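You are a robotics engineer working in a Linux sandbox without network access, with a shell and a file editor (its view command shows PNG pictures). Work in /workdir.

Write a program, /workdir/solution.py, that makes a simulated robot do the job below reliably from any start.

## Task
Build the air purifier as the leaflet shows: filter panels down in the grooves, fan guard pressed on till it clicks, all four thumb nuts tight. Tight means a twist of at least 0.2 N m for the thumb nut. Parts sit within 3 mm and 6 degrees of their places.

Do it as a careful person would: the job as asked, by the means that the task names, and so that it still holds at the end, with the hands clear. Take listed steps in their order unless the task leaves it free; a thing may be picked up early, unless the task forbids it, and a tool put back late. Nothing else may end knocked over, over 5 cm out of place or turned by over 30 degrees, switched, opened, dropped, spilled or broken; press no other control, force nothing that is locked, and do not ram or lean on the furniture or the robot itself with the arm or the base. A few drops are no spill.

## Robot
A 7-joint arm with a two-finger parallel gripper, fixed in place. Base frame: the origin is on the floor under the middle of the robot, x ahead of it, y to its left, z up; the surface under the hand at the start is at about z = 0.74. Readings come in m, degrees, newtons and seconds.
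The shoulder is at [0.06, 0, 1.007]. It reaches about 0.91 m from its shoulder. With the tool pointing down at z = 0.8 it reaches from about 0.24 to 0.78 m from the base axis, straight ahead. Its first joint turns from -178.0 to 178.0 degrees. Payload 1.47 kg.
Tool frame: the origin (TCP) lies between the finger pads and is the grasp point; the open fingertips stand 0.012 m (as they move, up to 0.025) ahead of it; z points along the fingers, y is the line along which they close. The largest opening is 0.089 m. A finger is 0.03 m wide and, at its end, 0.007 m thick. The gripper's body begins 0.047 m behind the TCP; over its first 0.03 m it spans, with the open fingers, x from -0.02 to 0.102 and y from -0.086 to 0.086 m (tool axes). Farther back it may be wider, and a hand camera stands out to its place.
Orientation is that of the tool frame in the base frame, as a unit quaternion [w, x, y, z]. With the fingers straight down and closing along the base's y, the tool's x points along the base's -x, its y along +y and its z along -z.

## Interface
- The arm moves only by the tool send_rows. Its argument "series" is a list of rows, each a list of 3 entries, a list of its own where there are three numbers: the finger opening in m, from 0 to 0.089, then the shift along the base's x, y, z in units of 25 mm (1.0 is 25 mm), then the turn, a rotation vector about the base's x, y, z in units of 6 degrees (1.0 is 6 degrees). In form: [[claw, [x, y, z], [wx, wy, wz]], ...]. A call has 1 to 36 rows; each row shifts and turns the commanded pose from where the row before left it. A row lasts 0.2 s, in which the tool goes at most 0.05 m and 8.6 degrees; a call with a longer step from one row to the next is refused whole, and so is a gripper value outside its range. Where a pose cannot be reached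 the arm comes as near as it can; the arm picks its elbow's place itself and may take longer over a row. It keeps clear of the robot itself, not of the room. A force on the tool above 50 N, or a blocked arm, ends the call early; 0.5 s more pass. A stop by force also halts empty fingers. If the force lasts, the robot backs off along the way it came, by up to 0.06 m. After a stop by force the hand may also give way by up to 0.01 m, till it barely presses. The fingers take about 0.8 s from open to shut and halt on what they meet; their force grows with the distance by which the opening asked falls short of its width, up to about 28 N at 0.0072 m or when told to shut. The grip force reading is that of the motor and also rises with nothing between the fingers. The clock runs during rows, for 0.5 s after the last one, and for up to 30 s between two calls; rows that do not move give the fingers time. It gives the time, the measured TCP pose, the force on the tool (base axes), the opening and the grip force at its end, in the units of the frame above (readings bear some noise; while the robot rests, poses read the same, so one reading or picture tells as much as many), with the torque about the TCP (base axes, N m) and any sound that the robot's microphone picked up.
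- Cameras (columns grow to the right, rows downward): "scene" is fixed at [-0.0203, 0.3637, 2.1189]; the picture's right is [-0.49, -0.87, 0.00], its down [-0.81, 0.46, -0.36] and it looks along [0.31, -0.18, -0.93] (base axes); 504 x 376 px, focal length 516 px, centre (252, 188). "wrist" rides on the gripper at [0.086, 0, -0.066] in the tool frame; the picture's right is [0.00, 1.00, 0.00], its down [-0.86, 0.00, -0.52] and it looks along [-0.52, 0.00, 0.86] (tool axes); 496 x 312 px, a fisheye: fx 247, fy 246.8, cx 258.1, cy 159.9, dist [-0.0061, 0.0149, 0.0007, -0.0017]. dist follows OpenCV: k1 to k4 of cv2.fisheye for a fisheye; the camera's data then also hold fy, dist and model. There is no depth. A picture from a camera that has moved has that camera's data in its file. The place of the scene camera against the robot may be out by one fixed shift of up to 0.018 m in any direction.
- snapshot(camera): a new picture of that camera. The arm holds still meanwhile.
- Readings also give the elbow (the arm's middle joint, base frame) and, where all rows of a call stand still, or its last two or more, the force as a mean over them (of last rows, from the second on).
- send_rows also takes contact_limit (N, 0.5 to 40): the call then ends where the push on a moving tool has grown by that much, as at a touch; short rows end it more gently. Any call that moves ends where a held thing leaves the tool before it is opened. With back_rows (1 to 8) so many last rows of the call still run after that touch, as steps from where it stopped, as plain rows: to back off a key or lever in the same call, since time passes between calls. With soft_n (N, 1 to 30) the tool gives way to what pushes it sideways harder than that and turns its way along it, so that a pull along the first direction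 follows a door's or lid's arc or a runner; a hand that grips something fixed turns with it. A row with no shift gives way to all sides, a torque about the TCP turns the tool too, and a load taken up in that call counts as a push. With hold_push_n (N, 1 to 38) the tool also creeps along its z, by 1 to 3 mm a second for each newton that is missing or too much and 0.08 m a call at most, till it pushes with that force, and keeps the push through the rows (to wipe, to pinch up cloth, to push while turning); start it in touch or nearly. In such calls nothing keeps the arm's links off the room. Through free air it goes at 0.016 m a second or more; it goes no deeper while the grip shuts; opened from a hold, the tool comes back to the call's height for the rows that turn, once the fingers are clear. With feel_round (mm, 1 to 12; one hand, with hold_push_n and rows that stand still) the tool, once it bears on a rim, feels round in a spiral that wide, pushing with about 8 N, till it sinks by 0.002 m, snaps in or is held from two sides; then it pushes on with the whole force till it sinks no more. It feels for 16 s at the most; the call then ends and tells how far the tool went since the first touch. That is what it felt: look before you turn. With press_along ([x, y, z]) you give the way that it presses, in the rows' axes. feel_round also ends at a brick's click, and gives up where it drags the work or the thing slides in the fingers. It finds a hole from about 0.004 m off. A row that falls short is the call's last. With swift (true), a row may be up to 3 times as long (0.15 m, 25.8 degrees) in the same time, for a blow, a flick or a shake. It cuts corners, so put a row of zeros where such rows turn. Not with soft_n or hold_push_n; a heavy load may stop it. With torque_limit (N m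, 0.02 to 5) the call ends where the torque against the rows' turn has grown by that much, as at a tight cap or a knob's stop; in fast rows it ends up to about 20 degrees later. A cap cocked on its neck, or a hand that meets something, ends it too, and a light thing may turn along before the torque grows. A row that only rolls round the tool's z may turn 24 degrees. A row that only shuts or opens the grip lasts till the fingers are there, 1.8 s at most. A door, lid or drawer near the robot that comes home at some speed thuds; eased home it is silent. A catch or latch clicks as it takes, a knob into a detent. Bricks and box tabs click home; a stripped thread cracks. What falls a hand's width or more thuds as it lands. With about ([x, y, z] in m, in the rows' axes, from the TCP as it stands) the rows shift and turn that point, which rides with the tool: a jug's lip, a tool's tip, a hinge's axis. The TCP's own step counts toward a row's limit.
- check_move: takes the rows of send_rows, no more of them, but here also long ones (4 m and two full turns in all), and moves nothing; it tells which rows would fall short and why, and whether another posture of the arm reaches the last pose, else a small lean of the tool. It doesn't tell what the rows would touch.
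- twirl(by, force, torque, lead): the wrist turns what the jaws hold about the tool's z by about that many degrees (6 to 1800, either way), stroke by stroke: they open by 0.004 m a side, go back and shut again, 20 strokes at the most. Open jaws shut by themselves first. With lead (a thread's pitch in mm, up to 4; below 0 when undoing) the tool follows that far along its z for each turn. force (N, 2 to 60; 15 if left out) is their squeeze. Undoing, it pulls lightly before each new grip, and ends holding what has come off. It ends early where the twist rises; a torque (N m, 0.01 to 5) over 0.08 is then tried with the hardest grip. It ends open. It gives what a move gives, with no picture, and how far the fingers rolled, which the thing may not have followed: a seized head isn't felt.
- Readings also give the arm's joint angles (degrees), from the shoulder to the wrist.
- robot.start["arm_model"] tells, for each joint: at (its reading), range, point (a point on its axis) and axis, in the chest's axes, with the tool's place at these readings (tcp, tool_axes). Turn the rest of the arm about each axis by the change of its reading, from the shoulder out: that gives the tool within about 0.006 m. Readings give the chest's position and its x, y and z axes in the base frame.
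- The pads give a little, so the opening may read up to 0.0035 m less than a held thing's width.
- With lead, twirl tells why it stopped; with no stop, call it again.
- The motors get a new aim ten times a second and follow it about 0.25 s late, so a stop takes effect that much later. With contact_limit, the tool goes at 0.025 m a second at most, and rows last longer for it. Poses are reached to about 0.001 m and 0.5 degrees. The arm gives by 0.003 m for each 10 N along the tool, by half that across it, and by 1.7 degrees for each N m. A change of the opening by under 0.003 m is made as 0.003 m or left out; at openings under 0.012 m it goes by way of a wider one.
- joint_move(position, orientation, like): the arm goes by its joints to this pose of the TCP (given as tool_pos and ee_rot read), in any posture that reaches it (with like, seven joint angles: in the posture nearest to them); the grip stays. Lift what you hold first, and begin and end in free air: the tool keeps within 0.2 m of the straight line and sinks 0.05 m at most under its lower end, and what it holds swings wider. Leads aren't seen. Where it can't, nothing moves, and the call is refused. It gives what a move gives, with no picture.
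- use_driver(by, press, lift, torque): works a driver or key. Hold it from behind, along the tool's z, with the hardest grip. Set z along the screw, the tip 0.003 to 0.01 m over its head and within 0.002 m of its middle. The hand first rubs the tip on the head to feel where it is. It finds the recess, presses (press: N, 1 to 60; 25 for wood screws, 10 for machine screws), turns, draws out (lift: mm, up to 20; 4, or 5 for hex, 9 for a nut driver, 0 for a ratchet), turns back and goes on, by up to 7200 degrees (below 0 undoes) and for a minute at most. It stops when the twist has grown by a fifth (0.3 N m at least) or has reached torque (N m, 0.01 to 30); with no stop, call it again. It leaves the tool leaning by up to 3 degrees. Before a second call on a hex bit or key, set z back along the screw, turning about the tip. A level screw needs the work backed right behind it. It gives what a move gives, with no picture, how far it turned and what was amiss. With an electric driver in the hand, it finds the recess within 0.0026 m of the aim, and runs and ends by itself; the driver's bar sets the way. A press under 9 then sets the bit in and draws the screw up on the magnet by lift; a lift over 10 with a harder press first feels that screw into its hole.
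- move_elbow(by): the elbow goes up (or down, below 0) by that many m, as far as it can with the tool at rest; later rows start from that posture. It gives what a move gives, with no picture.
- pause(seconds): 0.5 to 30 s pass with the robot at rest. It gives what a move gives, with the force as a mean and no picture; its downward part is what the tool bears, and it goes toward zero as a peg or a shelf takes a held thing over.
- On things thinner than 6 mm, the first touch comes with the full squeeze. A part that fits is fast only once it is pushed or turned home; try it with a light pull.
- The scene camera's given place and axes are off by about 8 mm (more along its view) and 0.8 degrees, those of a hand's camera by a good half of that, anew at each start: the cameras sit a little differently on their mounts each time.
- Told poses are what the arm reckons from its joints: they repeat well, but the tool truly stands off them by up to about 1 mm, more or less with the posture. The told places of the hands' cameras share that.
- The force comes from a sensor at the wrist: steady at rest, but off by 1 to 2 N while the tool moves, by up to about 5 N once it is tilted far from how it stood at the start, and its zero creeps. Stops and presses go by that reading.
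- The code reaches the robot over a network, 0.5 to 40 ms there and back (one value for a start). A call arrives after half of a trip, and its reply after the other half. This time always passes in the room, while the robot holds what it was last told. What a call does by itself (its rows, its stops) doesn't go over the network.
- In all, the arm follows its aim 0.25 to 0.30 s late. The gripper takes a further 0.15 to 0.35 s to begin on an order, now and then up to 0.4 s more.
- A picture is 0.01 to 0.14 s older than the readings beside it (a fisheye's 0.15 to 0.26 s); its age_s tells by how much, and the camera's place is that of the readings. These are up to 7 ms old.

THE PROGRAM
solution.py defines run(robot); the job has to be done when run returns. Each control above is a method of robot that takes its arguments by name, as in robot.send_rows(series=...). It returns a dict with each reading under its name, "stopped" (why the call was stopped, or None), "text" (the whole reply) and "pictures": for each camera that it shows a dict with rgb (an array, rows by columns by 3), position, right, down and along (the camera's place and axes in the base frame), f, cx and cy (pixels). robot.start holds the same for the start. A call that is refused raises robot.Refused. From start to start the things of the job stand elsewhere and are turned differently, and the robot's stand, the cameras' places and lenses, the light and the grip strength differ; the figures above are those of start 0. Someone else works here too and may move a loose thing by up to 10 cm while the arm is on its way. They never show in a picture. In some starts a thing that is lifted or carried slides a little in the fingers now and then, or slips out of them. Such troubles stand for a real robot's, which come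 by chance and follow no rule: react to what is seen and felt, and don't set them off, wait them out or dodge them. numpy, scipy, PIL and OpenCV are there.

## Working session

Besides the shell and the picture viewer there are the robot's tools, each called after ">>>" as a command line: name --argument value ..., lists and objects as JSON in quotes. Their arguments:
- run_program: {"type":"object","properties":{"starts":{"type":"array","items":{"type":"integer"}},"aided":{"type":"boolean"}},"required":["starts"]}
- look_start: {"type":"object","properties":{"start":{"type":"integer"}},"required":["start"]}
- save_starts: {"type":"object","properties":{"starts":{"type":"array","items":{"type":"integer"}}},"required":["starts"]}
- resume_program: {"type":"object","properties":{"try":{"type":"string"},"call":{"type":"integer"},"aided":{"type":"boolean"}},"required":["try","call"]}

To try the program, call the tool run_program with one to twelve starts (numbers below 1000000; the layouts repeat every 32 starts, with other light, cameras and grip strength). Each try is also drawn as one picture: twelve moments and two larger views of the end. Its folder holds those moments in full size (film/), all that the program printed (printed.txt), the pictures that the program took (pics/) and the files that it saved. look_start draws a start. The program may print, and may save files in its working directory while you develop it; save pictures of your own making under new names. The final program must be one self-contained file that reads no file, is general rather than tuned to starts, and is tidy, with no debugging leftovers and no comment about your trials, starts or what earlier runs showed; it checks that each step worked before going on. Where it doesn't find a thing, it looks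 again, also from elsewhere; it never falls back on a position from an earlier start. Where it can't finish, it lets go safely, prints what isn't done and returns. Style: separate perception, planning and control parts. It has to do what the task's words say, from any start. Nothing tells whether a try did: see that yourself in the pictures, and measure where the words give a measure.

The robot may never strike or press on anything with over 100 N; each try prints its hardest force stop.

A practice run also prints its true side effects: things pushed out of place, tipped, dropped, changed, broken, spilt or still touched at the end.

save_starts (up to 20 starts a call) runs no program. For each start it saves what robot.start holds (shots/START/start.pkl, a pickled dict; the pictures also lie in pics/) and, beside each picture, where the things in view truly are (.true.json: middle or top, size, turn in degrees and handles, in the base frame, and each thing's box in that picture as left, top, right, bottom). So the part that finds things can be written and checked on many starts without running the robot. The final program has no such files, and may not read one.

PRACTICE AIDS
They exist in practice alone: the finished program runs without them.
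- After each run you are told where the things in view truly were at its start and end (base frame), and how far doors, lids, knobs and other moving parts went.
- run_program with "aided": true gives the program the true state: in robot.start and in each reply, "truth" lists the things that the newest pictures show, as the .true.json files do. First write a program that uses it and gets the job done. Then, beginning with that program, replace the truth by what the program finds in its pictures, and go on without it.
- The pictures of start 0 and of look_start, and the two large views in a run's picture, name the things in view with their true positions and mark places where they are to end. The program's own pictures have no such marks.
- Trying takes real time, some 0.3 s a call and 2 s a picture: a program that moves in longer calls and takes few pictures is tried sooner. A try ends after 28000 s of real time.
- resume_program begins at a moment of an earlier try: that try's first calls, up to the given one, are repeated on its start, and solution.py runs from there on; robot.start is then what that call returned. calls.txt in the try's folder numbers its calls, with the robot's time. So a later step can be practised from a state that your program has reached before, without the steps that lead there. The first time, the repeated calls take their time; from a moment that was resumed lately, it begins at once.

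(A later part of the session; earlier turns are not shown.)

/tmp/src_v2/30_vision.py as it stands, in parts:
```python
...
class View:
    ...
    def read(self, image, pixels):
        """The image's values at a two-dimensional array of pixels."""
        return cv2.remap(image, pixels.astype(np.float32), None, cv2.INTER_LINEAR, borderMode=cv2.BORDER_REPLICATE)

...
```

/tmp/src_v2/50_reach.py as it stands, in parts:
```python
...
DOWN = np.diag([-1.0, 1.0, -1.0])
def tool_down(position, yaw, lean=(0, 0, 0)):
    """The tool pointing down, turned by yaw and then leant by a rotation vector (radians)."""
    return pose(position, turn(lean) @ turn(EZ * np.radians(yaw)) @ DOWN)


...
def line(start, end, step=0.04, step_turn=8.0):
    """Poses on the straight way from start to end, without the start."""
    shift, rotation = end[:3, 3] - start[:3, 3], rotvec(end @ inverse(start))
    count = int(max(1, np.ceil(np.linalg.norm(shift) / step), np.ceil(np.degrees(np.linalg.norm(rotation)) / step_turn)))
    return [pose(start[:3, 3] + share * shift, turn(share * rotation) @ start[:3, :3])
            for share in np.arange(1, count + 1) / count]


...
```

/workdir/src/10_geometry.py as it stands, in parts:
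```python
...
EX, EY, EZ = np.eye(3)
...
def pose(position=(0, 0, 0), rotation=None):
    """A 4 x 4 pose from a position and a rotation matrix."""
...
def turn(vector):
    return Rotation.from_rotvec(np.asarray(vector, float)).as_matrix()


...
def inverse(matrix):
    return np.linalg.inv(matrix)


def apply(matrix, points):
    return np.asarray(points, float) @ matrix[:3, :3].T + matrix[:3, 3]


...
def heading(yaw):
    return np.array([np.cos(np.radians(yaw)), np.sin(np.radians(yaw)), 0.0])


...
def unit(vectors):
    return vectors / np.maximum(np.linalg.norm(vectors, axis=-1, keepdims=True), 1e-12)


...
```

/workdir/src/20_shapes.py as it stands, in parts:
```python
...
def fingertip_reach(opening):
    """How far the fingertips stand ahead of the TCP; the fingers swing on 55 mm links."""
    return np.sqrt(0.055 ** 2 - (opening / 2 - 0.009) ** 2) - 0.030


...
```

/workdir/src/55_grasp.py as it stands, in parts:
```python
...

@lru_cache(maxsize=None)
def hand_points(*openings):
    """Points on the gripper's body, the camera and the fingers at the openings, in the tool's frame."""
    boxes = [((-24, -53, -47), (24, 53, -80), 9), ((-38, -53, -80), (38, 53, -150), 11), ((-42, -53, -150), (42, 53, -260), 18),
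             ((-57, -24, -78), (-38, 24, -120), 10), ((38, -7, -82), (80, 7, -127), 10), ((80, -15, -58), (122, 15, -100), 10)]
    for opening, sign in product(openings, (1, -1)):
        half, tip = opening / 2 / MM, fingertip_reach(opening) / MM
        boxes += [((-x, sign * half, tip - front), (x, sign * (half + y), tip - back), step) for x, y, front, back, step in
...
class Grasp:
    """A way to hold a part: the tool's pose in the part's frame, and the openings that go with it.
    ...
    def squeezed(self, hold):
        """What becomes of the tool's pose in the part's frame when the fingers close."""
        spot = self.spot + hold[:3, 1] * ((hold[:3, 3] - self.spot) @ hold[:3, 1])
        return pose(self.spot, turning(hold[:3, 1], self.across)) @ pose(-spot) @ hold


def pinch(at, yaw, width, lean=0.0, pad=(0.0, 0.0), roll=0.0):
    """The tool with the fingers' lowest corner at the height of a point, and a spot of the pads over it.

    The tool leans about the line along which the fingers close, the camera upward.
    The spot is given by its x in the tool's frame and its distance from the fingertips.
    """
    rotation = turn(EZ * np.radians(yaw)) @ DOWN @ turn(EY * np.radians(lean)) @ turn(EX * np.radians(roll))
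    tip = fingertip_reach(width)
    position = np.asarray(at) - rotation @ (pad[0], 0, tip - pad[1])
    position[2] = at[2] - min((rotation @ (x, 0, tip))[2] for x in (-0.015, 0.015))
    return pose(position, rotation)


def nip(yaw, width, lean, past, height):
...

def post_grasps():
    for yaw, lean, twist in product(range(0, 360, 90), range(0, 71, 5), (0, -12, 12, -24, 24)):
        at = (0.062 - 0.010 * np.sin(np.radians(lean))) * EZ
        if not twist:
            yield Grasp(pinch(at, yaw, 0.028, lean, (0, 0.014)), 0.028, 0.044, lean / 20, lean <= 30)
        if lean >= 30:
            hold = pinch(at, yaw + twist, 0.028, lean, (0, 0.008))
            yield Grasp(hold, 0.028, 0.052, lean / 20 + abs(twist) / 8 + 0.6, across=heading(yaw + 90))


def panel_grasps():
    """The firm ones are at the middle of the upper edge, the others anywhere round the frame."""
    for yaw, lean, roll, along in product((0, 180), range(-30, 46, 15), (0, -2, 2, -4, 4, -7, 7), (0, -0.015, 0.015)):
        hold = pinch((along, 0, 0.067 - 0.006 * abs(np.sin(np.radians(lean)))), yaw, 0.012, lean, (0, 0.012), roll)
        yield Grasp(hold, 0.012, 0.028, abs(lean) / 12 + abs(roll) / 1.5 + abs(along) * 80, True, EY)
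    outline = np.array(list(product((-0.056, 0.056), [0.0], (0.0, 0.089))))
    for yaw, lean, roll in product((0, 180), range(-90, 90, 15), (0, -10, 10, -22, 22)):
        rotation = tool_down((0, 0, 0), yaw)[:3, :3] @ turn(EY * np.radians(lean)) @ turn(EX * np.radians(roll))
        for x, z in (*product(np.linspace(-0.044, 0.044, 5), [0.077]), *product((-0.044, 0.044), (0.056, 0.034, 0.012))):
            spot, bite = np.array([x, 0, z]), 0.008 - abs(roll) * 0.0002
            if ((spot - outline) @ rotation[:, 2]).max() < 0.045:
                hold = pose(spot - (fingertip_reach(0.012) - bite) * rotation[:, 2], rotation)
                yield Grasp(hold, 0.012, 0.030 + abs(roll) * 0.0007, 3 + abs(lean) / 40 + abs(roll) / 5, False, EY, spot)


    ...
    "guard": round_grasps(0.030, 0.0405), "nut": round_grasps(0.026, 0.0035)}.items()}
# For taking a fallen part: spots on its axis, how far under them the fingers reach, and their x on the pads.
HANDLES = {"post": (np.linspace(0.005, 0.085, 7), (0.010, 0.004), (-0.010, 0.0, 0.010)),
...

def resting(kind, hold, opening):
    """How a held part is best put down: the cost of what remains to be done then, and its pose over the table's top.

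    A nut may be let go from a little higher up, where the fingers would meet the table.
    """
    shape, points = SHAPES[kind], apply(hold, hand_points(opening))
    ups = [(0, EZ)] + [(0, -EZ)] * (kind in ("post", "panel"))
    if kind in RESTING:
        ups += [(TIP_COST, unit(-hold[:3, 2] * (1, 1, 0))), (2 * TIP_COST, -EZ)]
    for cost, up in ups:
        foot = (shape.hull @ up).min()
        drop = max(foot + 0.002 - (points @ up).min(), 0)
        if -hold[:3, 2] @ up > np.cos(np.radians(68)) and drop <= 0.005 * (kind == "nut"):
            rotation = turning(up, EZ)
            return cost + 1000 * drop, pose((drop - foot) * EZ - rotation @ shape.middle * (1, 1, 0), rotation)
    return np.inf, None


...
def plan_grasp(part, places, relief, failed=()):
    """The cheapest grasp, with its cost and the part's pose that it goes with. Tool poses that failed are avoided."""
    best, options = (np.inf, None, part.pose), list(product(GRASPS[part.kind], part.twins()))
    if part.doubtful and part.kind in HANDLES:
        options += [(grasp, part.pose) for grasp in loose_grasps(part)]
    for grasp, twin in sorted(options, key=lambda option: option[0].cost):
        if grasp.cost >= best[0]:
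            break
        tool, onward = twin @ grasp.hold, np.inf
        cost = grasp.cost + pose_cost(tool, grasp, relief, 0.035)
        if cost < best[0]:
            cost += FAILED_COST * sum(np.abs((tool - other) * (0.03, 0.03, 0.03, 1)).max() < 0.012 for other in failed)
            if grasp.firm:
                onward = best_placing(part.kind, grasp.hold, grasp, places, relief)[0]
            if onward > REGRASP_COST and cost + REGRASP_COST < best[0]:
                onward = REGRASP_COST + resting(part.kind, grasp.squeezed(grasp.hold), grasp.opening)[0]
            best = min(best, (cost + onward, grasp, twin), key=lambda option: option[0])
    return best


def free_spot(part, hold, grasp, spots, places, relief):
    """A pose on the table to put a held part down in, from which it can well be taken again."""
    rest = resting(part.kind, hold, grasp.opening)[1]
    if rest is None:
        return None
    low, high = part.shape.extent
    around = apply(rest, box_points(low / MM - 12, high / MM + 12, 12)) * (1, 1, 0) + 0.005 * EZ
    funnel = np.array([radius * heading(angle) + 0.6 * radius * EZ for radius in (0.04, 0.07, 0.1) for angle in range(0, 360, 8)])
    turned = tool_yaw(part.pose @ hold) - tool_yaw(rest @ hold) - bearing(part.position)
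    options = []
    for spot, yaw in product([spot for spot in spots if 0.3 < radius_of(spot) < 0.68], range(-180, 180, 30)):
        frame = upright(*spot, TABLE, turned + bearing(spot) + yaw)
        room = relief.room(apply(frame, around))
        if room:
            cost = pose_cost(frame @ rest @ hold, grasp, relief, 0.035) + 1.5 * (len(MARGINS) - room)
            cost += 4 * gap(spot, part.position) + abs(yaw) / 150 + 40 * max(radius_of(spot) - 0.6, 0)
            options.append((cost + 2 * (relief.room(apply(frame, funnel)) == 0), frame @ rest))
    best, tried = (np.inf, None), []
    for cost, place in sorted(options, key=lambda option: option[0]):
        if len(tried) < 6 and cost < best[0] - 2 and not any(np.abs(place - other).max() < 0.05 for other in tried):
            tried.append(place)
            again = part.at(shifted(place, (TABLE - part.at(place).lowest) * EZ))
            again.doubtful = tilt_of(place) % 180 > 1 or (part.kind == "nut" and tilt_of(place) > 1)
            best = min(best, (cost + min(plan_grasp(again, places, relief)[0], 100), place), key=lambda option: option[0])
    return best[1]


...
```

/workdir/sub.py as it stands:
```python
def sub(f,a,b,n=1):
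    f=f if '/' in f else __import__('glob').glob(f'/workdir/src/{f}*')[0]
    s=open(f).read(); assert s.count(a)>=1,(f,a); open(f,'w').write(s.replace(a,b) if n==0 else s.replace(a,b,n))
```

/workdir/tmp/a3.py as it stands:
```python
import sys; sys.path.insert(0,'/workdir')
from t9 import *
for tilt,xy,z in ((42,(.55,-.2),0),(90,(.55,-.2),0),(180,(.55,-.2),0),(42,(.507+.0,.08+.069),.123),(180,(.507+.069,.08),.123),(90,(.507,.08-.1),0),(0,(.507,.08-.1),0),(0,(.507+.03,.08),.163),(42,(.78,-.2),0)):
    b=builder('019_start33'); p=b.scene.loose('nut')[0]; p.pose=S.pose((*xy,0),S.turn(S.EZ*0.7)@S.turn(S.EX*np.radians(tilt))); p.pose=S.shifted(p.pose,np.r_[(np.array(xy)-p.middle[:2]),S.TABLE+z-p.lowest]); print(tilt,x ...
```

```bash
cd /workdir && python - <<'E'
from sub import sub
sub('55','''def pinch(at,''','''@lru_cache(maxsize=None)
def attitude(yaw, lean, roll=0.0):
    """The tool's rotation: turned by yaw, leant about the line along which the fingers close, the camera upward, and rolled."""
    return turn(EZ * np.radians(yaw)) @ DOWN @ turn(EY * np.radians(lean)) @ turn(EX * np.radians(roll))


def pinch(at,''')
s=open('src/55_grasp.py').read()
a=s.index('    The tool leans about the line along'); b=s.index('def post_grasps')
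s=s[:a]+'''    The spot is given by its x in the tool's frame and its distance from the fingertips.
    """
    rotation, tip = attitude(yaw, lean, roll), fingertip_reach(width)
    position = at - rotation @ (pad[0], 0, tip - pad[1])
    position[2] = at[2] - tip * rotation[2, 2] + 0.015 * abs(rotation[2, 0])
    return pose(position, rotation)


'''+s[b:]
open('src/55_grasp.py','w').write(s)
sub('55','rotation = tool_down((0, 0, 0), yaw)[:3, :3] @ turn(EY * np.radians(lean)) @ turn(EX * np.radians(roll))','rotation = attitude(yaw, lean, roll)')
s=open('src/55_grasp.py').read()
a=s.index('# For taking a fallen part'); b=s.index('def resting(')
s=s[:a]+'''# For taking a fallen part: spots on its axis, and the x on the pads at which they may lie.
HANDLES = {"post": (np.linspace(0.005, 0.085, 7), (-0.010, 0.0, 0.010)),
           "nut": ((0.007, 0.0103, 0.0135), np.linspace(-0.012, 0.012, 7))}


def loose_grasps(part):
    """Grasps for a post or a nut that lies anyhow, with fingers that close along a level line."""
    into, lowest, (spots, asides) = inverse(part.pose), part.lowest, HANDLES[part.kind]
    spots = [(along * EZ, apply(part.pose, along * EZ)) for along in spots]
    for yaw, lean in product(range(0, 360, 12), (-35, -25, -12, 0, 15, 30, 45, 55, 65)):
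        closing, sine = into[:3, :3] @ heading(yaw + 90), np.sin(np.radians(lean))
        faces = [(0.028, EX), (0.028, EY)] if part.kind == "post" else [(0.026, unit(closing * (1, 1, 0))), (0.016, EZ)]
        width, across = max(faces, key=lambda face: abs(face[1] @ closing))
        misfit = np.arccos(min(abs(across @ closing), 1))
        if misfit > 0.8 or (part.kind == "post" and abs(closing[2]) > 0.55):
            continue
        for (spot, at), aside in product(spots, asides):
            for depth in {min(most, at[2] - lowest - 0.002) for most in (0.011, 0.005)}:
                inset = (depth - 0.015 * abs(sine) - aside * sine) / np.cos(np.radians(lean))
                if inset > 0.001:
                    tool, opening = pinch(at - depth * EZ, yaw, width, lean, (aside, inset)), round(width + 0.014 + 0.025 * misfit, 3)
                    cost = 2 + 8 * misfit + abs(lean) / 40 + 60 * abs(aside) + 600 * max(0.006 - inset, 0)
                    yield Grasp(into @ tool, width, opening, cost, False, across, spot)


'''+s[b:]
open('src/55_grasp.py','w').write(s)
sub('55','def resting(kind, hold, opening):','def resting(kind, hold, grasp):')
sub('55','apply(hold, hand_points(opening))','apply(hold, hand_points(grasp.width, grasp.opening))')
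sub('55','drop <= 0.005 * (kind','drop <= 0.009 * (kind')
sub('55','cost + 1000 * drop','cost + 600 * drop')
sub('55','grasp.squeezed(grasp.hold), grasp.opening)[0]','grasp.squeezed(grasp.hold), grasp)[0]')
sub('55','resting(part.kind, hold, grasp.opening)','resting(part.kind, hold, grasp)')
E
python tmp/a3.py; grep -n "FORCED DROP post 18" -A75 runs/019_start36/out.txt | grep -E "anyhow| go " | sort -k6,6 -n -r | head -12 | cut -c1-140
```

```text
load 0.3 {'post': 240, 'panel': 828, 'deck': 48, 'fan': 312, 'guard': 312, 'nut': 312} 2126
42 (0.55, -0.2) 0
   cost 9.5 g1.3 firm False lean 22 cam dn misfit 0 spot [-0. -3. 18.] tilt 42  1.5s -> put [ 550. -200.  748.] tilt 0 lean 20 1.9s
   cost 6.0 g0.0 firm True lean 0 cam dn misfit 0 spot [ 0.  0. 14.] tilt 0  1.6s
90 (0.55, -0.2) 0
   cost 13.0 g4.8 firm False lean 25 cam dn misfit 2 spot [ 0.  0. 14.] tilt 90  1.9s -> put [ 500. -225.  748.] tilt 0 lean 65 1.7s
   cost 6.0 g0.0 firm True lean 0 cam dn misfit 0 spot [ 0.  0. 14.] tilt 0  1.6s
180 (0.55, -0.2) 0
   cost 35.9 g6.8 firm False lean 65 cam up misfit 0 spot [0. 0. 7.] tilt 180  0.9s -> put [ 550. -200.  753.] tilt 90 lean 25 14.1s
   cost 15.2 g6.0 firm False lean 65 cam up misfit 0 spot [ 0.  0. 14.] tilt 90  2.2s -> put [ 550. -200.  748.] tilt 0 lean 25 2.2s
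   cost 6.0 g0.0 firm True lean 0 cam dn misfit 0 spot [ 0.  0. 14.] tilt 0  1.8s
42 (0.507, 0.14900000000000002) 0.123
   cost 18.6 g8.1 firm False lean 15 cam up misfit 29 spot [ 0.  0. 14.] tilt 42  2.0s -> put [350. 250. 748.] tilt 0 lean 17 1.9s
   cost 6.0 g0.0 firm True lean 0 cam dn misfit 0 spot [ 0.  0. 14.] tilt 0  1.8s
180 (0.5760000000000001, 0.08) 0.123
   cost 56.2 g2.2 firm False lean 0 cam up misfit 0 spot [0. 0. 7.] tilt 180  0.7s -> put [ 575. -100.  748.] tilt 180 lean 0 6.3s
   cost 35.9 g6.8 firm False lean 65 cam up misfit 0 spot [0. 0. 7.] tilt 180  0.9s -> put [ 544. -135.  753.] tilt 90 lean 25 13.4s
   cost 14.7 g4.7 firm False lean 25 cam dn misfit 1 spot [ 0.  0. 14.] tilt 90  1.9s -> put [ 550. -125.  748.] tilt 0 lean 65 1.7s
   cost 6.0 g0.0 firm True lean 0 cam dn misfit 0 spot [ 0.  0. 14.] tilt 0  1.6s
90 (0.507, -0.020000000000000004) 0
   cost 19.2 g8.9 firm False lean 25 cam dn misfit 22 spot [ 0.  0. 14.] tilt 90  1.8s -> put [ 375. -100.  748.] tilt 0 lean 65 1.8s
   cost 6.0 g0.0 firm True lean 0 cam dn misfit 0 spot [ 0.  0. 14.] tilt 0  1.6s
0 (0.507, -0.020000000000000004) 0
   cost 16.2 g5.9 firm False lean 25 cam dn misfit 0 spot [ 0.  0. 14.] tilt 0  1.6s -> put [ 500. -125.  748.] tilt 0 lean 25 1.8s
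   cost 6.0 g0.0 firm True lean 0 cam dn misfit 0 spot [ 0.  0. 14.] tilt 0  1.7s
0 (0.537, 0.08) 0.163
   cost 11.7 g3.1 firm False lean 0 cam dn misfit 0 spot [ 0.  0. 14.] tilt 0  1.6s -> put [ 575. -100.  748.] tilt 0 lean 0 1.8s
   cost 6.0 g0.0 firm True lean 0 cam dn misfit 0 spot [ 0.  0. 14.] tilt 0  1.5s
42 (0.78, -0.2) 0
   cost 14.1 g3.3 firm False lean 13 cam up misfit 0 spot [ 1. -2. 21.] tilt 42  0.6s -> put [ 600. -200.  748.] tilt 0 lean 50 1.6s
   cost 6.0 g0.0 firm True lean 0 cam dn misfit 0 spot [ 0.  0. 14.] tilt 0  1.6s
378-    anyhow post True 0 0.51 180 [484.0 159.7 785.8] vs truth -1.0 0.7 -9.2 yaw 0.2 tilt 0.0/0
379-    anyhow post True 0 0.50 179 [486.0 167.2 784.6] vs truth 1.0 8.2 -10.4 yaw -3.0 tilt 0.0/0
404-    anyhow post False 0 0.39 132 [456.5 178.9 825.5] vs truth -28.5 19.9 30.5 yaw -7.0 tilt 92.9/0
385-    anyhow post True 0 0.38 47 [491.8 159.8 753.7] vs truth 6.8 0.8 -41.3 yaw 7.0 tilt 90.0/0
403-    anyhow post False 0 0.36 98 [492.3 163.4 805.1] vs truth 7.3 4.4 10.1 yaw -29.5 tilt 143.0/0
400-    anyhow post False 0 0.35 116 [483.2 165.3 802.9] vs truth -1.8 6.3 7.9 yaw -20.5 tilt 26.6/0
407-    anyhow post False 0 0.33 98 [492.7 166.7 832.8] vs truth 7.7 7.7 37.8 yaw 44.5 tilt 62.5/0
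392-    anyhow post False 0 0.32 103 [179.3 7.0 772.3] vs truth -64.7 -237.0 -12.7 yaw -19.4 tilt 95.3/0
391-    anyhow post False 0 0.32 103 [179.3 7.1 772.4] vs truth -64.7 -236.9 -12.6 yaw -19.5 tilt 95.1/0
387-    anyhow post False 0 0.32 102 [179.1 6.9 771.9] vs truth -64.9 -237.1 -13.1 yaw -19.3 tilt 94.8/0
401-    anyhow post False 0 0.31 87 [491.6 165.8 808.8] vs truth 6.6 6.8 13.8 yaw -36.1 tilt 38.9/0
390-    anyhow post False 0 0.31 102 [179.3 7.1 772.7] vs truth -64.7 -236.9 -12.3 yaw -19.2 tilt 96.0/0
```

```bash
cd /workdir && ls && wc -l src/* && cat build.py
```

```text
build.py
dev.py
dims.py
dims2.py
exp
g.sh
kin.py
leaf.py
measure.py
mkresume.py
mounts.pkl
o.png
pics
runs
shots
solution.py
src
start0
sub.py
t1.py
t2.py
t3.py
t4.py
t5.py
t6.py
t7.py
t7b.py
t8.py
t9.py
tfind.py
tfind2.py
tmp
tmp.png
tplan.py
    87 src/10_geometry.py
   305 src/20_shapes.py
   147 src/30_vision.py
    82 src/35_fit.py
   191 src/40_find.py
   140 src/42_fallen.py
   179 src/45_scene.py
   100 src/50_reach.py
   302 src/55_grasp.py
   123 src/70_arm.py
   464 src/80_builder.py
    11 src/99_run.py
  2131 total
import sys,glob,re
src=''.join(open(f).read() for f in sorted(glob.glob('/workdir/src/*.py')))
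if len(sys.argv)==1: src=''.join(l for l in src.splitlines(True) if not l.rstrip().endswith('#dbg'))
for f in sys.argv[1:]: src+='\n\n'+open(f).read()
open('/workdir/solution.py','w').write(src.rstrip()+'\n')
```

```bash
cd /workdir && cat src/10_geometry.py src/20_shapes.py src/30_vision.py
```

```text
"""Assembles the air purifier: posts, filter panels, fan deck, fan, guard and thumb nuts."""
import re
from functools import lru_cache
from itertools import product

import cv2
import numpy as np
from scipy import ndimage
from scipy.linalg import block_diag
from scipy.spatial.transform import Rotation

MM = 0.001
EX, EY, EZ = np.eye(3)


# ======================================================================================
# Geometry
# ======================================================================================

def pose(position=(0, 0, 0), rotation=None):
    """A 4 x 4 pose from a position and a rotation matrix."""
    matrix = np.eye(4)
    matrix[:3, 3] = position
    if rotation is not None:
        matrix[:3, :3] = rotation
    return matrix


def turn(vector):
    return Rotation.from_rotvec(np.asarray(vector, float)).as_matrix()


def turning(start, end):
    """The least rotation that takes one direction to another."""
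    axis = np.cross(start, end)
    return turn((unit(axis) if axis.any() else EX) * np.arctan2(np.linalg.norm(axis), start @ end))


def rotvec(rotation):
    return Rotation.from_matrix(rotation[:3, :3]).as_rotvec()


def upright(x, y, z, yaw=0.0):
    """The pose of a thing that stands upright, turned by yaw degrees."""
    return pose((x, y, z), turn(EZ * np.radians(yaw)))


def shifted(matrix, offset):
    return pose(matrix[:3, 3] + offset, matrix[:3, :3])


def inverse(matrix):
    return np.linalg.inv(matrix)


def apply(matrix, points):
    return np.asarray(points, float) @ matrix[:3, :3].T + matrix[:3, 3]


def yaw_of(matrix):
    return np.degrees(np.arctan2(matrix[1, 0], matrix[0, 0]))


def tilt_of(matrix):
    return np.degrees(np.arccos(np.clip(matrix[2, 2], -1, 1)))


def azimuth(point):
    return np.degrees(np.arctan2(point[1], point[0]))


def heading(yaw):
    return np.array([np.cos(np.radians(yaw)), np.sin(np.radians(yaw)), 0.0])


def wrap(angle, period=360.0):
    return (angle + period / 2) % period - period / 2


def unit(vectors):
    return vectors / np.maximum(np.linalg.norm(vectors, axis=-1, keepdims=True), 1e-12)


def gap(a, b):
    """The level distance between two points."""
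    return float(np.hypot(a[0] - b[0], a[1] - b[1]))


# ======================================================================================
# Models of the parts (mm; the origin is the middle of a part's foot)
# ======================================================================================

DARK, TEAL, WHITE, GOLD, STEEL, CREASE = range(6)      # how a face looks; a crease may not show at all


class Shape:
    """Solids that hide what lies behind them, and edges that can be found in a picture.

    An edge sample holds its point, its tangent, the normal of the face that it borders,
    the way out of that face, the face's look, and the depth of the side face beyond it
    (0: the edge counts only as an outline; infinite: it is painted on).
    """

    def __init__(self, look):
        self.look = look
        self.boxes, self.tubes, self.walls, self.samples = [], [], [], []

    def box(self, low, high):
        self.boxes.append((np.minimum(low, high) * MM, np.maximum(low, high) * MM))

    def tube(self, outer, z0, z1, inner=0.0, at=(0, 0), look=None, count=0):
        self.tubes.append(np.array([*at, inner, outer, z0, z1]) * MM)
        if count:
            self.walls.append((self.tubes[-1], self.look if look is None else look, count))

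    def edge(self, start, end, face, out, count, look=None, side=0.0):
        start, end = np.array(start, float), np.array(end, float)
        for share in (np.arange(count) + 1.0) / (count + 1.0):
            self._sample(start + share * (end - start), unit(end - start), face, out, look, side)

    def rim(self, radius, z, count, face="top", at=(0, 0), look=None, side=0.0):
        """A circle that borders a top, an underside, a hole in either, or the upper or lower end of a wall."""
        for angle in (np.arange(count) + 0.5) * 360.0 / count:
            radial = heading(angle)
            normal, out = {"top": (EZ, radial), "hole": (EZ, -radial), "under": (-EZ, radial), "bore": (-EZ, -radial),
                           "foot": (radial, -EZ), "brim": (radial, EZ)}[face]
            self._sample(np.array([*at, z]) + radius * radial, np.cross(EZ, radial), normal, out, look, side)

    def block(self, low, high, step, look=None, axes=(0, 1, 2), solid=True):
        """A box with those of its edges that run along the given axes."""
        low, high = np.minimum(low, high).astype(float), np.maximum(low, high).astype(float)
        if solid:
            self.box(low, high)
        for along in axes:
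            for face, out in (((along + 1) % 3, (along + 2) % 3), ((along + 2) % 3, (along + 1) % 3)):
                for up, over in ((1, 1), (1, -1), (-1, 1), (-1, -1)):
                    start = low.copy()
                    start[face] = (high if up > 0 else low)[face]
                    start[out] = (high if over > 0 else low)[out]
                    end = start.copy()
                    end[along] = high[along]
                    count = max(1, int(round((high - low)[along] / step)))
                    self.edge(start, end, up * np.eye(3)[face], over * np.eye(3)[out], count, look)

    def plate(self, half, z0, z1, count, raised=False):
        """A square plate with the outline of its top or, if it stands raised, with its whole outline."""
        self.box((-half, -half, z0), (half, half, z1))
        for angle in range(0, 360, 90):
            out, along = heading(angle), heading(angle + 90)
            top, foot = half * out + z1 * EZ, half * out + (z0 + 0.3) * EZ
            self.edge(top - half * along, top + half * along, EZ, out, count, side=0 if raised else z1 - z0)
            if raised:
                self.edge(foot - half * along, foot + half * along, out, -EZ, count)

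    def _sample(self, point, tangent, face, out, look, side):
        self.samples.append([*(point * MM), *tangent, *face, *out, self.look if look is None else look, side * MM])

    def finish(self):
        self.samples = np.array(self.samples, float).reshape(-1, 14)
        self.low = np.array([b[0] for b in self.boxes]).reshape(-1, 3)
        self.high = np.array([b[1] for b in self.boxes]).reshape(-1, 3)
        self.tubes = np.array(self.tubes, float).reshape(-1, 6)
        self.hull = np.array([corner for low, high in self.boxes for corner in product(*zip(low, high))]
                             + [(x, y, z) + radius * heading(angle) for x, y, _, radius, *ends in self.tubes
                                for z in ends for angle in range(0, 360, 15)])
        self.extent = self.hull.min(0), self.hull.max(0)
        self.middle = (self.extent[0] + self.extent[1]) / 2
        self.radius = np.linalg.norm(self.extent[1] - self.middle)
        return self

    def edges_from(self, eye):
        """All edge samples, with the outlines of round walls as seen from the eye."""
        rows = [self.samples]
        for (x, y, _, radius, z0, z1), look, count in self.walls:
            away = eye[:2] - (x, y)
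            distance = np.hypot(*away)
            if distance < 1.2 * radius:
                continue
            for sign in (1, -1):
                out = heading(azimuth(away) + sign * np.degrees(np.arccos(radius / distance)))
                face = np.cross(out, EZ) * sign
                for z in z0 + (z1 - z0) * (np.arange(count) + 1.0) / (count + 1.0):
                    rows.append([[*(np.array([x, y, z]) + radius * out), *EZ, *face, *out, look, -1.0]])
        return np.vstack(rows)

    def first_hit(self, eye, rays):
        """How far along each ray, in lengths of that ray, the first solid lies."""
        rays = np.where(np.abs(rays) < 1e-9, 1e-9, rays)[:, None, :]
        a, b = (self.low - eye) / rays, (self.high - eye) / rays
        enter, leave = np.minimum(a, b).max(2), np.maximum(a, b).min(2)
        hits = [np.where((enter < leave) & (enter > 0), enter, np.inf)]
        if len(self.tubes):
            a, b = (self.tubes[:, 4] - eye[2]) / rays[..., 2], (self.tubes[:, 5] - eye[2]) / rays[..., 2]
            offset = eye[:2] - self.tubes[:, :2]
            speed = (rays[..., :2] ** 2).sum(2)
            nearest = -(rays[..., :2] * offset).sum(2) / speed
            miss = (offset ** 2).sum(1) - nearest ** 2 * speed
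            inner, outer = (np.sqrt(np.maximum(self.tubes[:, k] ** 2 - miss, 0) / speed) for k in (2, 3))
            enter = np.maximum(np.minimum(a, b), nearest - outer)
            leave = np.minimum(np.maximum(a, b), nearest + outer)
            enter = np.where(np.abs(enter - nearest) < inner, nearest + inner, enter)
            hits.append(np.where((enter < leave) & (enter > 0), enter, np.inf))
        return np.hstack(hits).min(1)


CORNERS = ((1, 1), (-1, 1), (-1, -1), (1, -1))
ROD_AT = 66.0


def base_shape():
    shape = Shape(WHITE)
    shape.plate(83.5, 0, 23.4, 36)
    for at in ROD_AT * np.array(CORNERS):
        shape.block((*(at - 3.85), 23.4), (*(at + 3.85), 113), 11, STEEL, axes=(2,))
        shape.tube(3.0, 113, 133.5, at=at, look=STEEL, count=5)
    return shape.finish()


def post_shape():
    """A square core with a bore, and four ribs with the grooves between them."""
    shape = Shape(DARK)
    half, groove, core, bore, height = 13.85, 6.7, 8.8, 5.7, 90.1
    shape.block((-core, -core, 0), (core, core, height), 4, axes=(0, 1))
    for x, y in CORNERS:
        shape.block((x * groove, y * groove, 0), (x * half, y * half, height), 3.4, axes=(0, 1))
        shape.block((x * groove, y * groove, 0), (x * half, y * half, height), 6, axes=(2,), solid=False)
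    for angle, (end, way) in product(range(0, 360, 90), ((height * EZ, EZ), (0 * EZ, -EZ))):
        out, along = heading(angle), heading(angle + 90)
        for depth, a, b, count, side in ((half, -half, -groove, 3, 7), (half, groove, half, 3, 7), (core, -groove, groove, 5, 4)):
            shape.edge(end + depth * out + a * along, end + depth * out + b * along, out, way, count, CREASE, side)
        shape.edge(end + bore * out - 5 * along, end + bore * out + 5 * along, way, -out, 4, CREASE, 10)
    return shape.finish()


def panel_shape():
    shape = Shape(TEAL)
    x, y, height = 56.0, 5.8, 88.75
    shape.block((-x, -y, 0), (x, y, height), 4.2)
    for sign, (z, way) in product((1, -1), ((height, EZ), (0, -EZ))):
        shape.edge((sign * x, -y, z), (sign * x, y, z), way, sign * EX, 8, CREASE, height)
    return shape.finish()


def deck_shape():
    shape = Shape(WHITE)
    shape.plate(83.8, 0, 8, 36, raised=True)
    shape.tube(48.7, 8, 29.2, inner=45)
    shape.rim(45, 29.2, 48, "hole", look=CREASE, side=22)
    shape.rim(48.7, 29.2, 48, "top", look=CREASE, side=22)
    for at in ROD_AT * np.array(CORNERS):
        shape.rim(3.85, 8, 12, "hole", at=at, side=np.inf)
    return shape.finish()


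def fan_shape():
    shape = Shape(DARK)
    shape.tube(44, 0, 17, count=3)
    shape.tube(16, 17, 33.3)
    shape.rim(44, 17, 60)
    shape.rim(44, 0, 60, "foot")
    shape.rim(10.9, 33.3, 48, look=GOLD, side=np.inf)
    return shape.finish()


def guard_shape():
    shape = Shape(TEAL)
    shape.tube(53.1, 0, 38.4, count=6)
    shape.tube(15, 38.4, 50.6)
    shape.rim(53.1, 38.4, 72)
    shape.rim(53.1, 0, 72, "foot")
    shape.rim(53.1, 38.4, 72, "brim", look=CREASE, side=3)
    shape.rim(15, 50.6, 30, look=CREASE, side=14)
    return shape.finish()


def nut_shape():
    """A knob with a brass insert, and a boss under it."""
    shape = Shape(DARK)
    shape.tube(13.3, 4.7, 16, count=2)
    shape.tube(8, 0, 4.7)
    shape.rim(13.3, 16, 30)
    shape.rim(13.3, 16, 30, "brim", look=CREASE, side=11)
    shape.rim(13.3, 4.7, 30, "foot")
    shape.rim(5.5, 16, 20, look=GOLD, side=np.inf)
    shape.rim(3.3, 16, 12, "hole", look=CREASE, side=6)
    shape.rim(13.3, 4.7, 30, "under")
    shape.rim(13.3, 16, 30, "brim")
    shape.rim(8, 0, 20, "under")
    shape.rim(8, 0, 20, "under", look=CREASE, side=4.7)
    shape.rim(3.3, 0, 12, "bore", look=CREASE, side=6)
    return shape.finish()


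def leaflet_shape():
    """A board that leans back along x."""
    shape = Shape(WHITE)
    foot, top, half = np.array([0.0, 0.0, 5.0]), np.array([148.0, 0.0, 265.0]), 210.0 * EY
    up = unit(top - foot)
    for low in np.arange(0, 1, 0.05):
        shape.box(foot + low * (top - foot) - half + 6 * EX, foot + (low + 0.05) * (top - foot) + half + 6 * EX)
    for start, end, out in ((foot - half, foot + half, -up), (top - half, top + half, up),
                            (foot - half, top - half, -EY), (foot + half, top + half, EY)):
        shape.edge(start, end, np.cross(up, EY), out, 30, side=np.inf)
    return shape.finish()


def rack_shape():
    """The piece of the rack in which one panel stands."""
    shape = Shape(WHITE)
    shape.box((-60, -34, -10), (60, 34, 18))
    return shape.finish()


def fingertip_reach(opening):
    """How far the fingertips stand ahead of the TCP; the fingers swing on 55 mm links."""
    return np.sqrt(0.055 ** 2 - (opening / 2 - 0.009) ** 2) - 0.030


def hand_shape(opening):
    """The fingers and the gripper's body in the tool's frame, with the outline of the fingers' ends."""
    shape = Shape(DARK)
    half, tip = opening / 2 / MM, (fingertip_reach(opening) / MM - 1.45) * EZ
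    for way in (EY, -EY):
        inner, outer, near, far = tip + half * way, tip + (half + 7.9) * way, 15 * EX, -14.55 * EX
        shape.box(inner + far, outer + near - 17 * EZ)
        shape.box(inner - 15.5 * EX - 17 * EZ, outer + 4 * way + 15.5 * EX - 45 * EZ)
        shape.box(inner + 2 * way - 18 * EX - 45 * EZ, outer + 14 * way + 18 * EX - 80 * EZ)
        shape.box(outer + 14 * way - 18 * EX - 52 * EZ, outer + 34 * way + 18 * EX - 80 * EZ)
        shape.edge(inner + near + 1.5 * way, outer + near - 1.5 * way, EX, EZ, 4)
        shape.edge(inner + 0.8 * near, inner + 0.8 * far, -way, EZ, 8)
        shape.edge(inner + far - 3 * EZ, inner + far - 16 * EZ, -way, -EX, 6)
        shape.edge(outer + near - 2 * EZ, outer + near - 14 * EZ, EX, way, 6)
    shape.box((-40, -60, -200), (40, 60, -55))
    return shape.finish()


SHAPES = {"base": base_shape(), "post": post_shape(), "panel": panel_shape(), "deck": deck_shape(),
          "fan": fan_shape(), "guard": guard_shape(), "nut": nut_shape(), "leaflet": leaflet_shape(),
          "rack": rack_shape()}

# The places of the parts on the base.
PLATE_TOP, POST_TOP, DECK_TOP = 25 * MM, 115 * MM, 123 * MM
SEATS = {
    "post": [upright(*ROD_AT * MM * np.array(corner), PLATE_TOP) for corner in CORNERS],
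    "panel": [upright(*ROD_AT * MM * heading(yaw)[:2], PLATE_TOP, yaw + 90) for yaw in range(0, 360, 90)],
    "deck": [upright(0, 0, POST_TOP)],
    "fan": [upright(0, 0, DECK_TOP + 2 * MM)],
    "guard": [upright(0, 0, DECK_TOP + 2 * MM)],
    "nut": [upright(*ROD_AT * MM * np.array(corner), DECK_TOP) for corner in CORNERS],
}
# How far over its seat a part first meets what takes it, and how far over it stays until it is pressed or screwed.
ENTRY = {"post": 0.109, "panel": 0.090, "deck": 0.019, "fan": 0.020, "guard": 0.020, "nut": 0.011}
RESTS_AT = {"post": 0.0, "panel": 0.0, "deck": 0.0, "fan": 0.0, "guard": 0.001, "nut": 0.0055}
SYMMETRY = {"post": 90, "panel": 180, "deck": 90, "fan": 30, "guard": 30, "nut": 30}      # turns that leave it the same
ROUND = ("fan", "guard", "nut")
# The turns, about its own x and y, with which a part can come to rest on a level top.
RESTING = {"post": ((0, 0), (90, 0)), "panel": ((0, 0), (90, 0), (0, 90)), "nut": ((0, 0), (42, 0), (90, 0), (180, 0))}


class Part:
    """A thing and its pose in the base frame.

    Once it is built in, it has the number of its seat. It is doubtful if it may not be standing as it should.
    """

    def __init__(self, kind, matrix, shape=None):
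        self.kind, self.pose, self.shape = kind, matrix, shape or SHAPES[kind]
        self.seat, self.doubtful = None, False

    @property
    def position(self):
        return self.pose[:3, 3]

    @property
    def middle(self):
        return apply(self.pose, self.shape.middle)

    @property
    def corners(self):
        return apply(self.pose, list(product(*zip(*self.shape.extent))))

    @property
    def lowest(self):
        return apply(self.pose, self.shape.hull)[:, 2].min()

    def at(self, matrix):
        return Part(self.kind, matrix, self.shape)

    def twins(self):
        """Its pose, and for a part that is the same both ways up also that turned over."""
        turned_over = self.pose @ pose(2 * self.shape.middle * EZ, turn(np.pi * EX))
        return [self.pose, turned_over] if self.kind in ("post", "panel") else [self.pose]

# ======================================================================================
# Perception: pictures, and fitting the models' edges to them
# ======================================================================================

# What tells each look from its surroundings: one or two sets of weights on log red, green and blue,
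# scaled so that a step of 1 counts as an edge. Against its own shadow a dark part shows by its cooler colour.
LOOK_WEIGHTS = np.array([[[-2.0, -1.75, -1.25], [-6.0, -2.0, 7.0]],
                         [[-6.2, 3.1, 3.1]] * 2,
                         [[-11.0, 0.0, 20.0]] * 2,
                         [[6.7, 1.3, -4.7]] * 2,
                         [[0, 0, 0]] * 2, [[0, 0, 0]] * 2])
ANY_STEP = np.array([0, 0, 0, 0, 8.4, 6.5])      # the same for looks that show by a step of any colour
GAMMA = 2.2                                      # blur is even on both sides of an edge only in linear light


class Mount:
    """Where the wrist camera is said to sit on the tool, and how it truly sits off that."""

    def __init__(self, told):
        self.told = told
        self.error = np.eye(4)


class View:
    """A picture from the wrist camera, with the hand and what it held at that time."""

    def __init__(self, picture, mount, opening):
        self.rgb = np.asarray(picture["rgb"], np.float32)
        self.size = np.array(self.rgb.shape[1::-1])
        self.focal = np.array([picture["f"], picture["fy"]])
        self.centre, self.bend = np.array([picture["cx"], picture["cy"]]), picture["dist"]
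        self.told, self.mount = camera_pose(picture), mount
        self.tool = self.told @ inverse(mount.told)
        self.carried = [Part("hand", self.tool, hand_shape(opening))]

    @property
    def camera(self):
        return self.told @ self.mount.error

    def pixels(self, local):
        """The pixels of points given in the camera's frame."""
        x, z = local[..., :2], local[..., 2:]
        radius = np.maximum(np.linalg.norm(x, axis=-1, keepdims=True), 1e-12)
        angle = np.minimum(np.arctan2(radius, z), 1.4)
        square, (k1, k2, k3, k4) = angle ** 2, self.bend
        angle = angle * (1 + square * (k1 + square * (k2 + square * (k3 + square * k4))))
        return self.centre + self.focal * x / radius * angle

    def project(self, points):
        return self.pixels(apply(inverse(self.camera), points))

    def rays(self, pixels):
        """Unit lines of sight through the pixels, in the base frame."""
        flat = (pixels - self.centre) / self.focal
        bent = np.linalg.norm(flat, axis=-1, keepdims=True)
        angles = np.linspace(0, 1.35, 200)
        radii = (self.pixels(np.column_stack([np.sin(angles), 0 * angles, np.cos(angles)])) - self.centre)[:, 0]
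        angle = np.interp(bent, radii / self.focal[0], angles)
        return np.concatenate([unit(flat) * np.sin(angle), np.cos(angle)], -1) @ self.camera[:3, :3].T

    def shows(self, pixels, margin=0.0):
        inside = ((pixels >= margin) & (pixels <= self.size - 1 - margin)).all(-1)
        return inside & (np.linalg.norm((pixels - self.centre) / self.focal, axis=-1) < 1.02 - margin / self.focal[0])

    def sees(self, point):
        """Whether the point is in the picture and not behind the hand."""
        return bool(self.shows(self.project(point), 8)) and all(self.first_hit(part, point[None]) > 1 for part in self.carried)

    def read(self, image, pixels):
        """The image's values at a two-dimensional array of pixels."""
        return cv2.remap(image, pixels.astype(np.float32), None, cv2.INTER_LINEAR, borderMode=cv2.BORDER_REPLICATE)

    def first_hit(self, part, points):
        """Where the part lies on the lines of sight through the points; 1 is at the point."""
        into = inverse(part.pose)
        eye = apply(into, self.camera[:3, 3])
        rays = apply(into, points) - eye
        hits = np.full(len(points), np.inf)
        near = np.linalg.norm(np.cross(unit(rays), part.shape.middle - eye), axis=1) < part.shape.radius
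        if near.any():
            hits[near] = part.shape.first_hit(eye, rays[near])
        return hits


def camera_pose(picture):
    axes = np.column_stack([picture["right"], picture["down"], picture["along"]])
    return pose(picture["position"], Rotation.from_matrix(axes).as_matrix())


def visible_edges(view, part, others, margin=4.0):
    """The part's edge samples that the view should show: points, pixels, outward normals, looks."""
    place, eye = part.pose, view.camera[:3, 3]
    rows = part.shape.edges_from(apply(inverse(place), eye))
    points = apply(place, rows[:, :3])
    tangent, face, out = (rows[:, k:k + 3] @ place[:3, :3].T for k in (3, 6, 9))
    look, side = rows[:, 12].astype(int), rows[:, 13]
    sight, distance = unit(eye - points), np.linalg.norm(eye - points, axis=1)
    pixel_size = distance / view.focal[0]
    crease = (side >= 0) & ((out * sight).sum(1) > 0)
    across = unit(np.cross(tangent, sight))
    across *= np.sign((across * out).sum(1) + 1e-12)[:, None]
    side_width = np.minimum(side, 1.0) * np.abs((across * face).sum(1)) / pixel_size
    pixels = view.project(points)
    keep = ((face * sight).sum(1) > 0) & (~crease | (side_width > 2.5)) & view.shows(pixels, margin)
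    keep &= np.linalg.norm(np.cross(tangent, sight), axis=1) > 0.25
    points, tangent, face, across, look, side, pixels, pixel_size = (
        a[keep] for a in (points, tangent, face, across, look, side, pixels, pixel_size))
    beyond, within = (points + across * pixel_size[:, None] * k for k in (2.5, -2.0))
    keep = view.first_hit(part, points + face * 0.2 * MM) > 0.999
    keep &= (side > 0) | np.isinf(view.first_hit(part, beyond)) | (look >= STEEL)
    for other in [*others, *view.carried]:
        if other is not part:
            hit = view.first_hit(other, beyond)
            keep &= (view.first_hit(other, within) > 0.99) & (hit > 0.99)
            if other.shape.look != WHITE:
                keep &= np.isinf(hit) | (look != other.shape.look)
    points, tangent, across, look, pixels = (a[keep] for a in (points, tangent, across, look, pixels))
    along = unit(view.project(points + 0.1 * MM * tangent) - pixels)
    normals = np.column_stack([along[:, 1], -along[:, 0]])
    normals *= np.sign((normals * (view.project(points + 0.1 * MM * across) - pixels)).sum(1))[:, None]
    return points, pixels, normals, look


def find_edges(view, pixels, normals, look, reach):
    """Searches across each sample for an edge of its look: the offsets in pixels, and which were found."""
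    if not len(pixels):
        return np.zeros(0), np.zeros(0, bool)
    offsets = np.arange(-2 * (reach + 4), 2 * (reach + 4) + 1) * 0.5
    along = np.column_stack([-normals[:, 1], normals[:, 0]])
    line = pixels[:, None] + offsets[None, :, None] * normals[:, None]
    colour = sum(view.read(view.rgb, line + k * along[:, None]) for k in (-1.0, 0.0, 1.0)) / 3
    step = -ndimage.gaussian_filter1d(np.log(colour + 12.0), 2.0, axis=1, order=1) * 6.0
    strength = np.einsum("nsc,nkc->nsk", step, LOOK_WEIGHTS[look]).max(2) + ANY_STEP[look, None] * np.linalg.norm(step, axis=2)
    peak = (strength >= np.roll(strength, 1, 1)) & (strength >= np.roll(strength, -1, 1))
    peak &= (np.abs(offsets) <= reach + 0.5) & (strength > 1)
    merit = np.where(peak, np.sqrt(np.abs(strength)) * np.exp(-0.5 * (offsets / reach) ** 2), 0)
    best, rows = np.clip(merit.argmax(1), 6, len(offsets) - 7), np.arange(len(pixels))
    colour = colour ** GAMMA
    contrast = unit(colour[rows, best - 4] - colour[rows, best + 4])
    slope = -ndimage.gaussian_filter1d(np.einsum("nsc,nc->ns", colour, contrast), 1.6, axis=1, order=1)
    window = best[:, None] + np.arange(-3, 4)
    best = window[rows, slope[rows[:, None], window].argmax(1)]
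    before, top, after = (slope[rows, best + k] for k in (-1, 0, 1))
    fraction = np.clip(0.5 * (before - after) / np.minimum(before - 2 * top + after, -1e-6), -1, 1)
    return offsets[best] + 0.5 * fraction, merit.max(1) > 0
```

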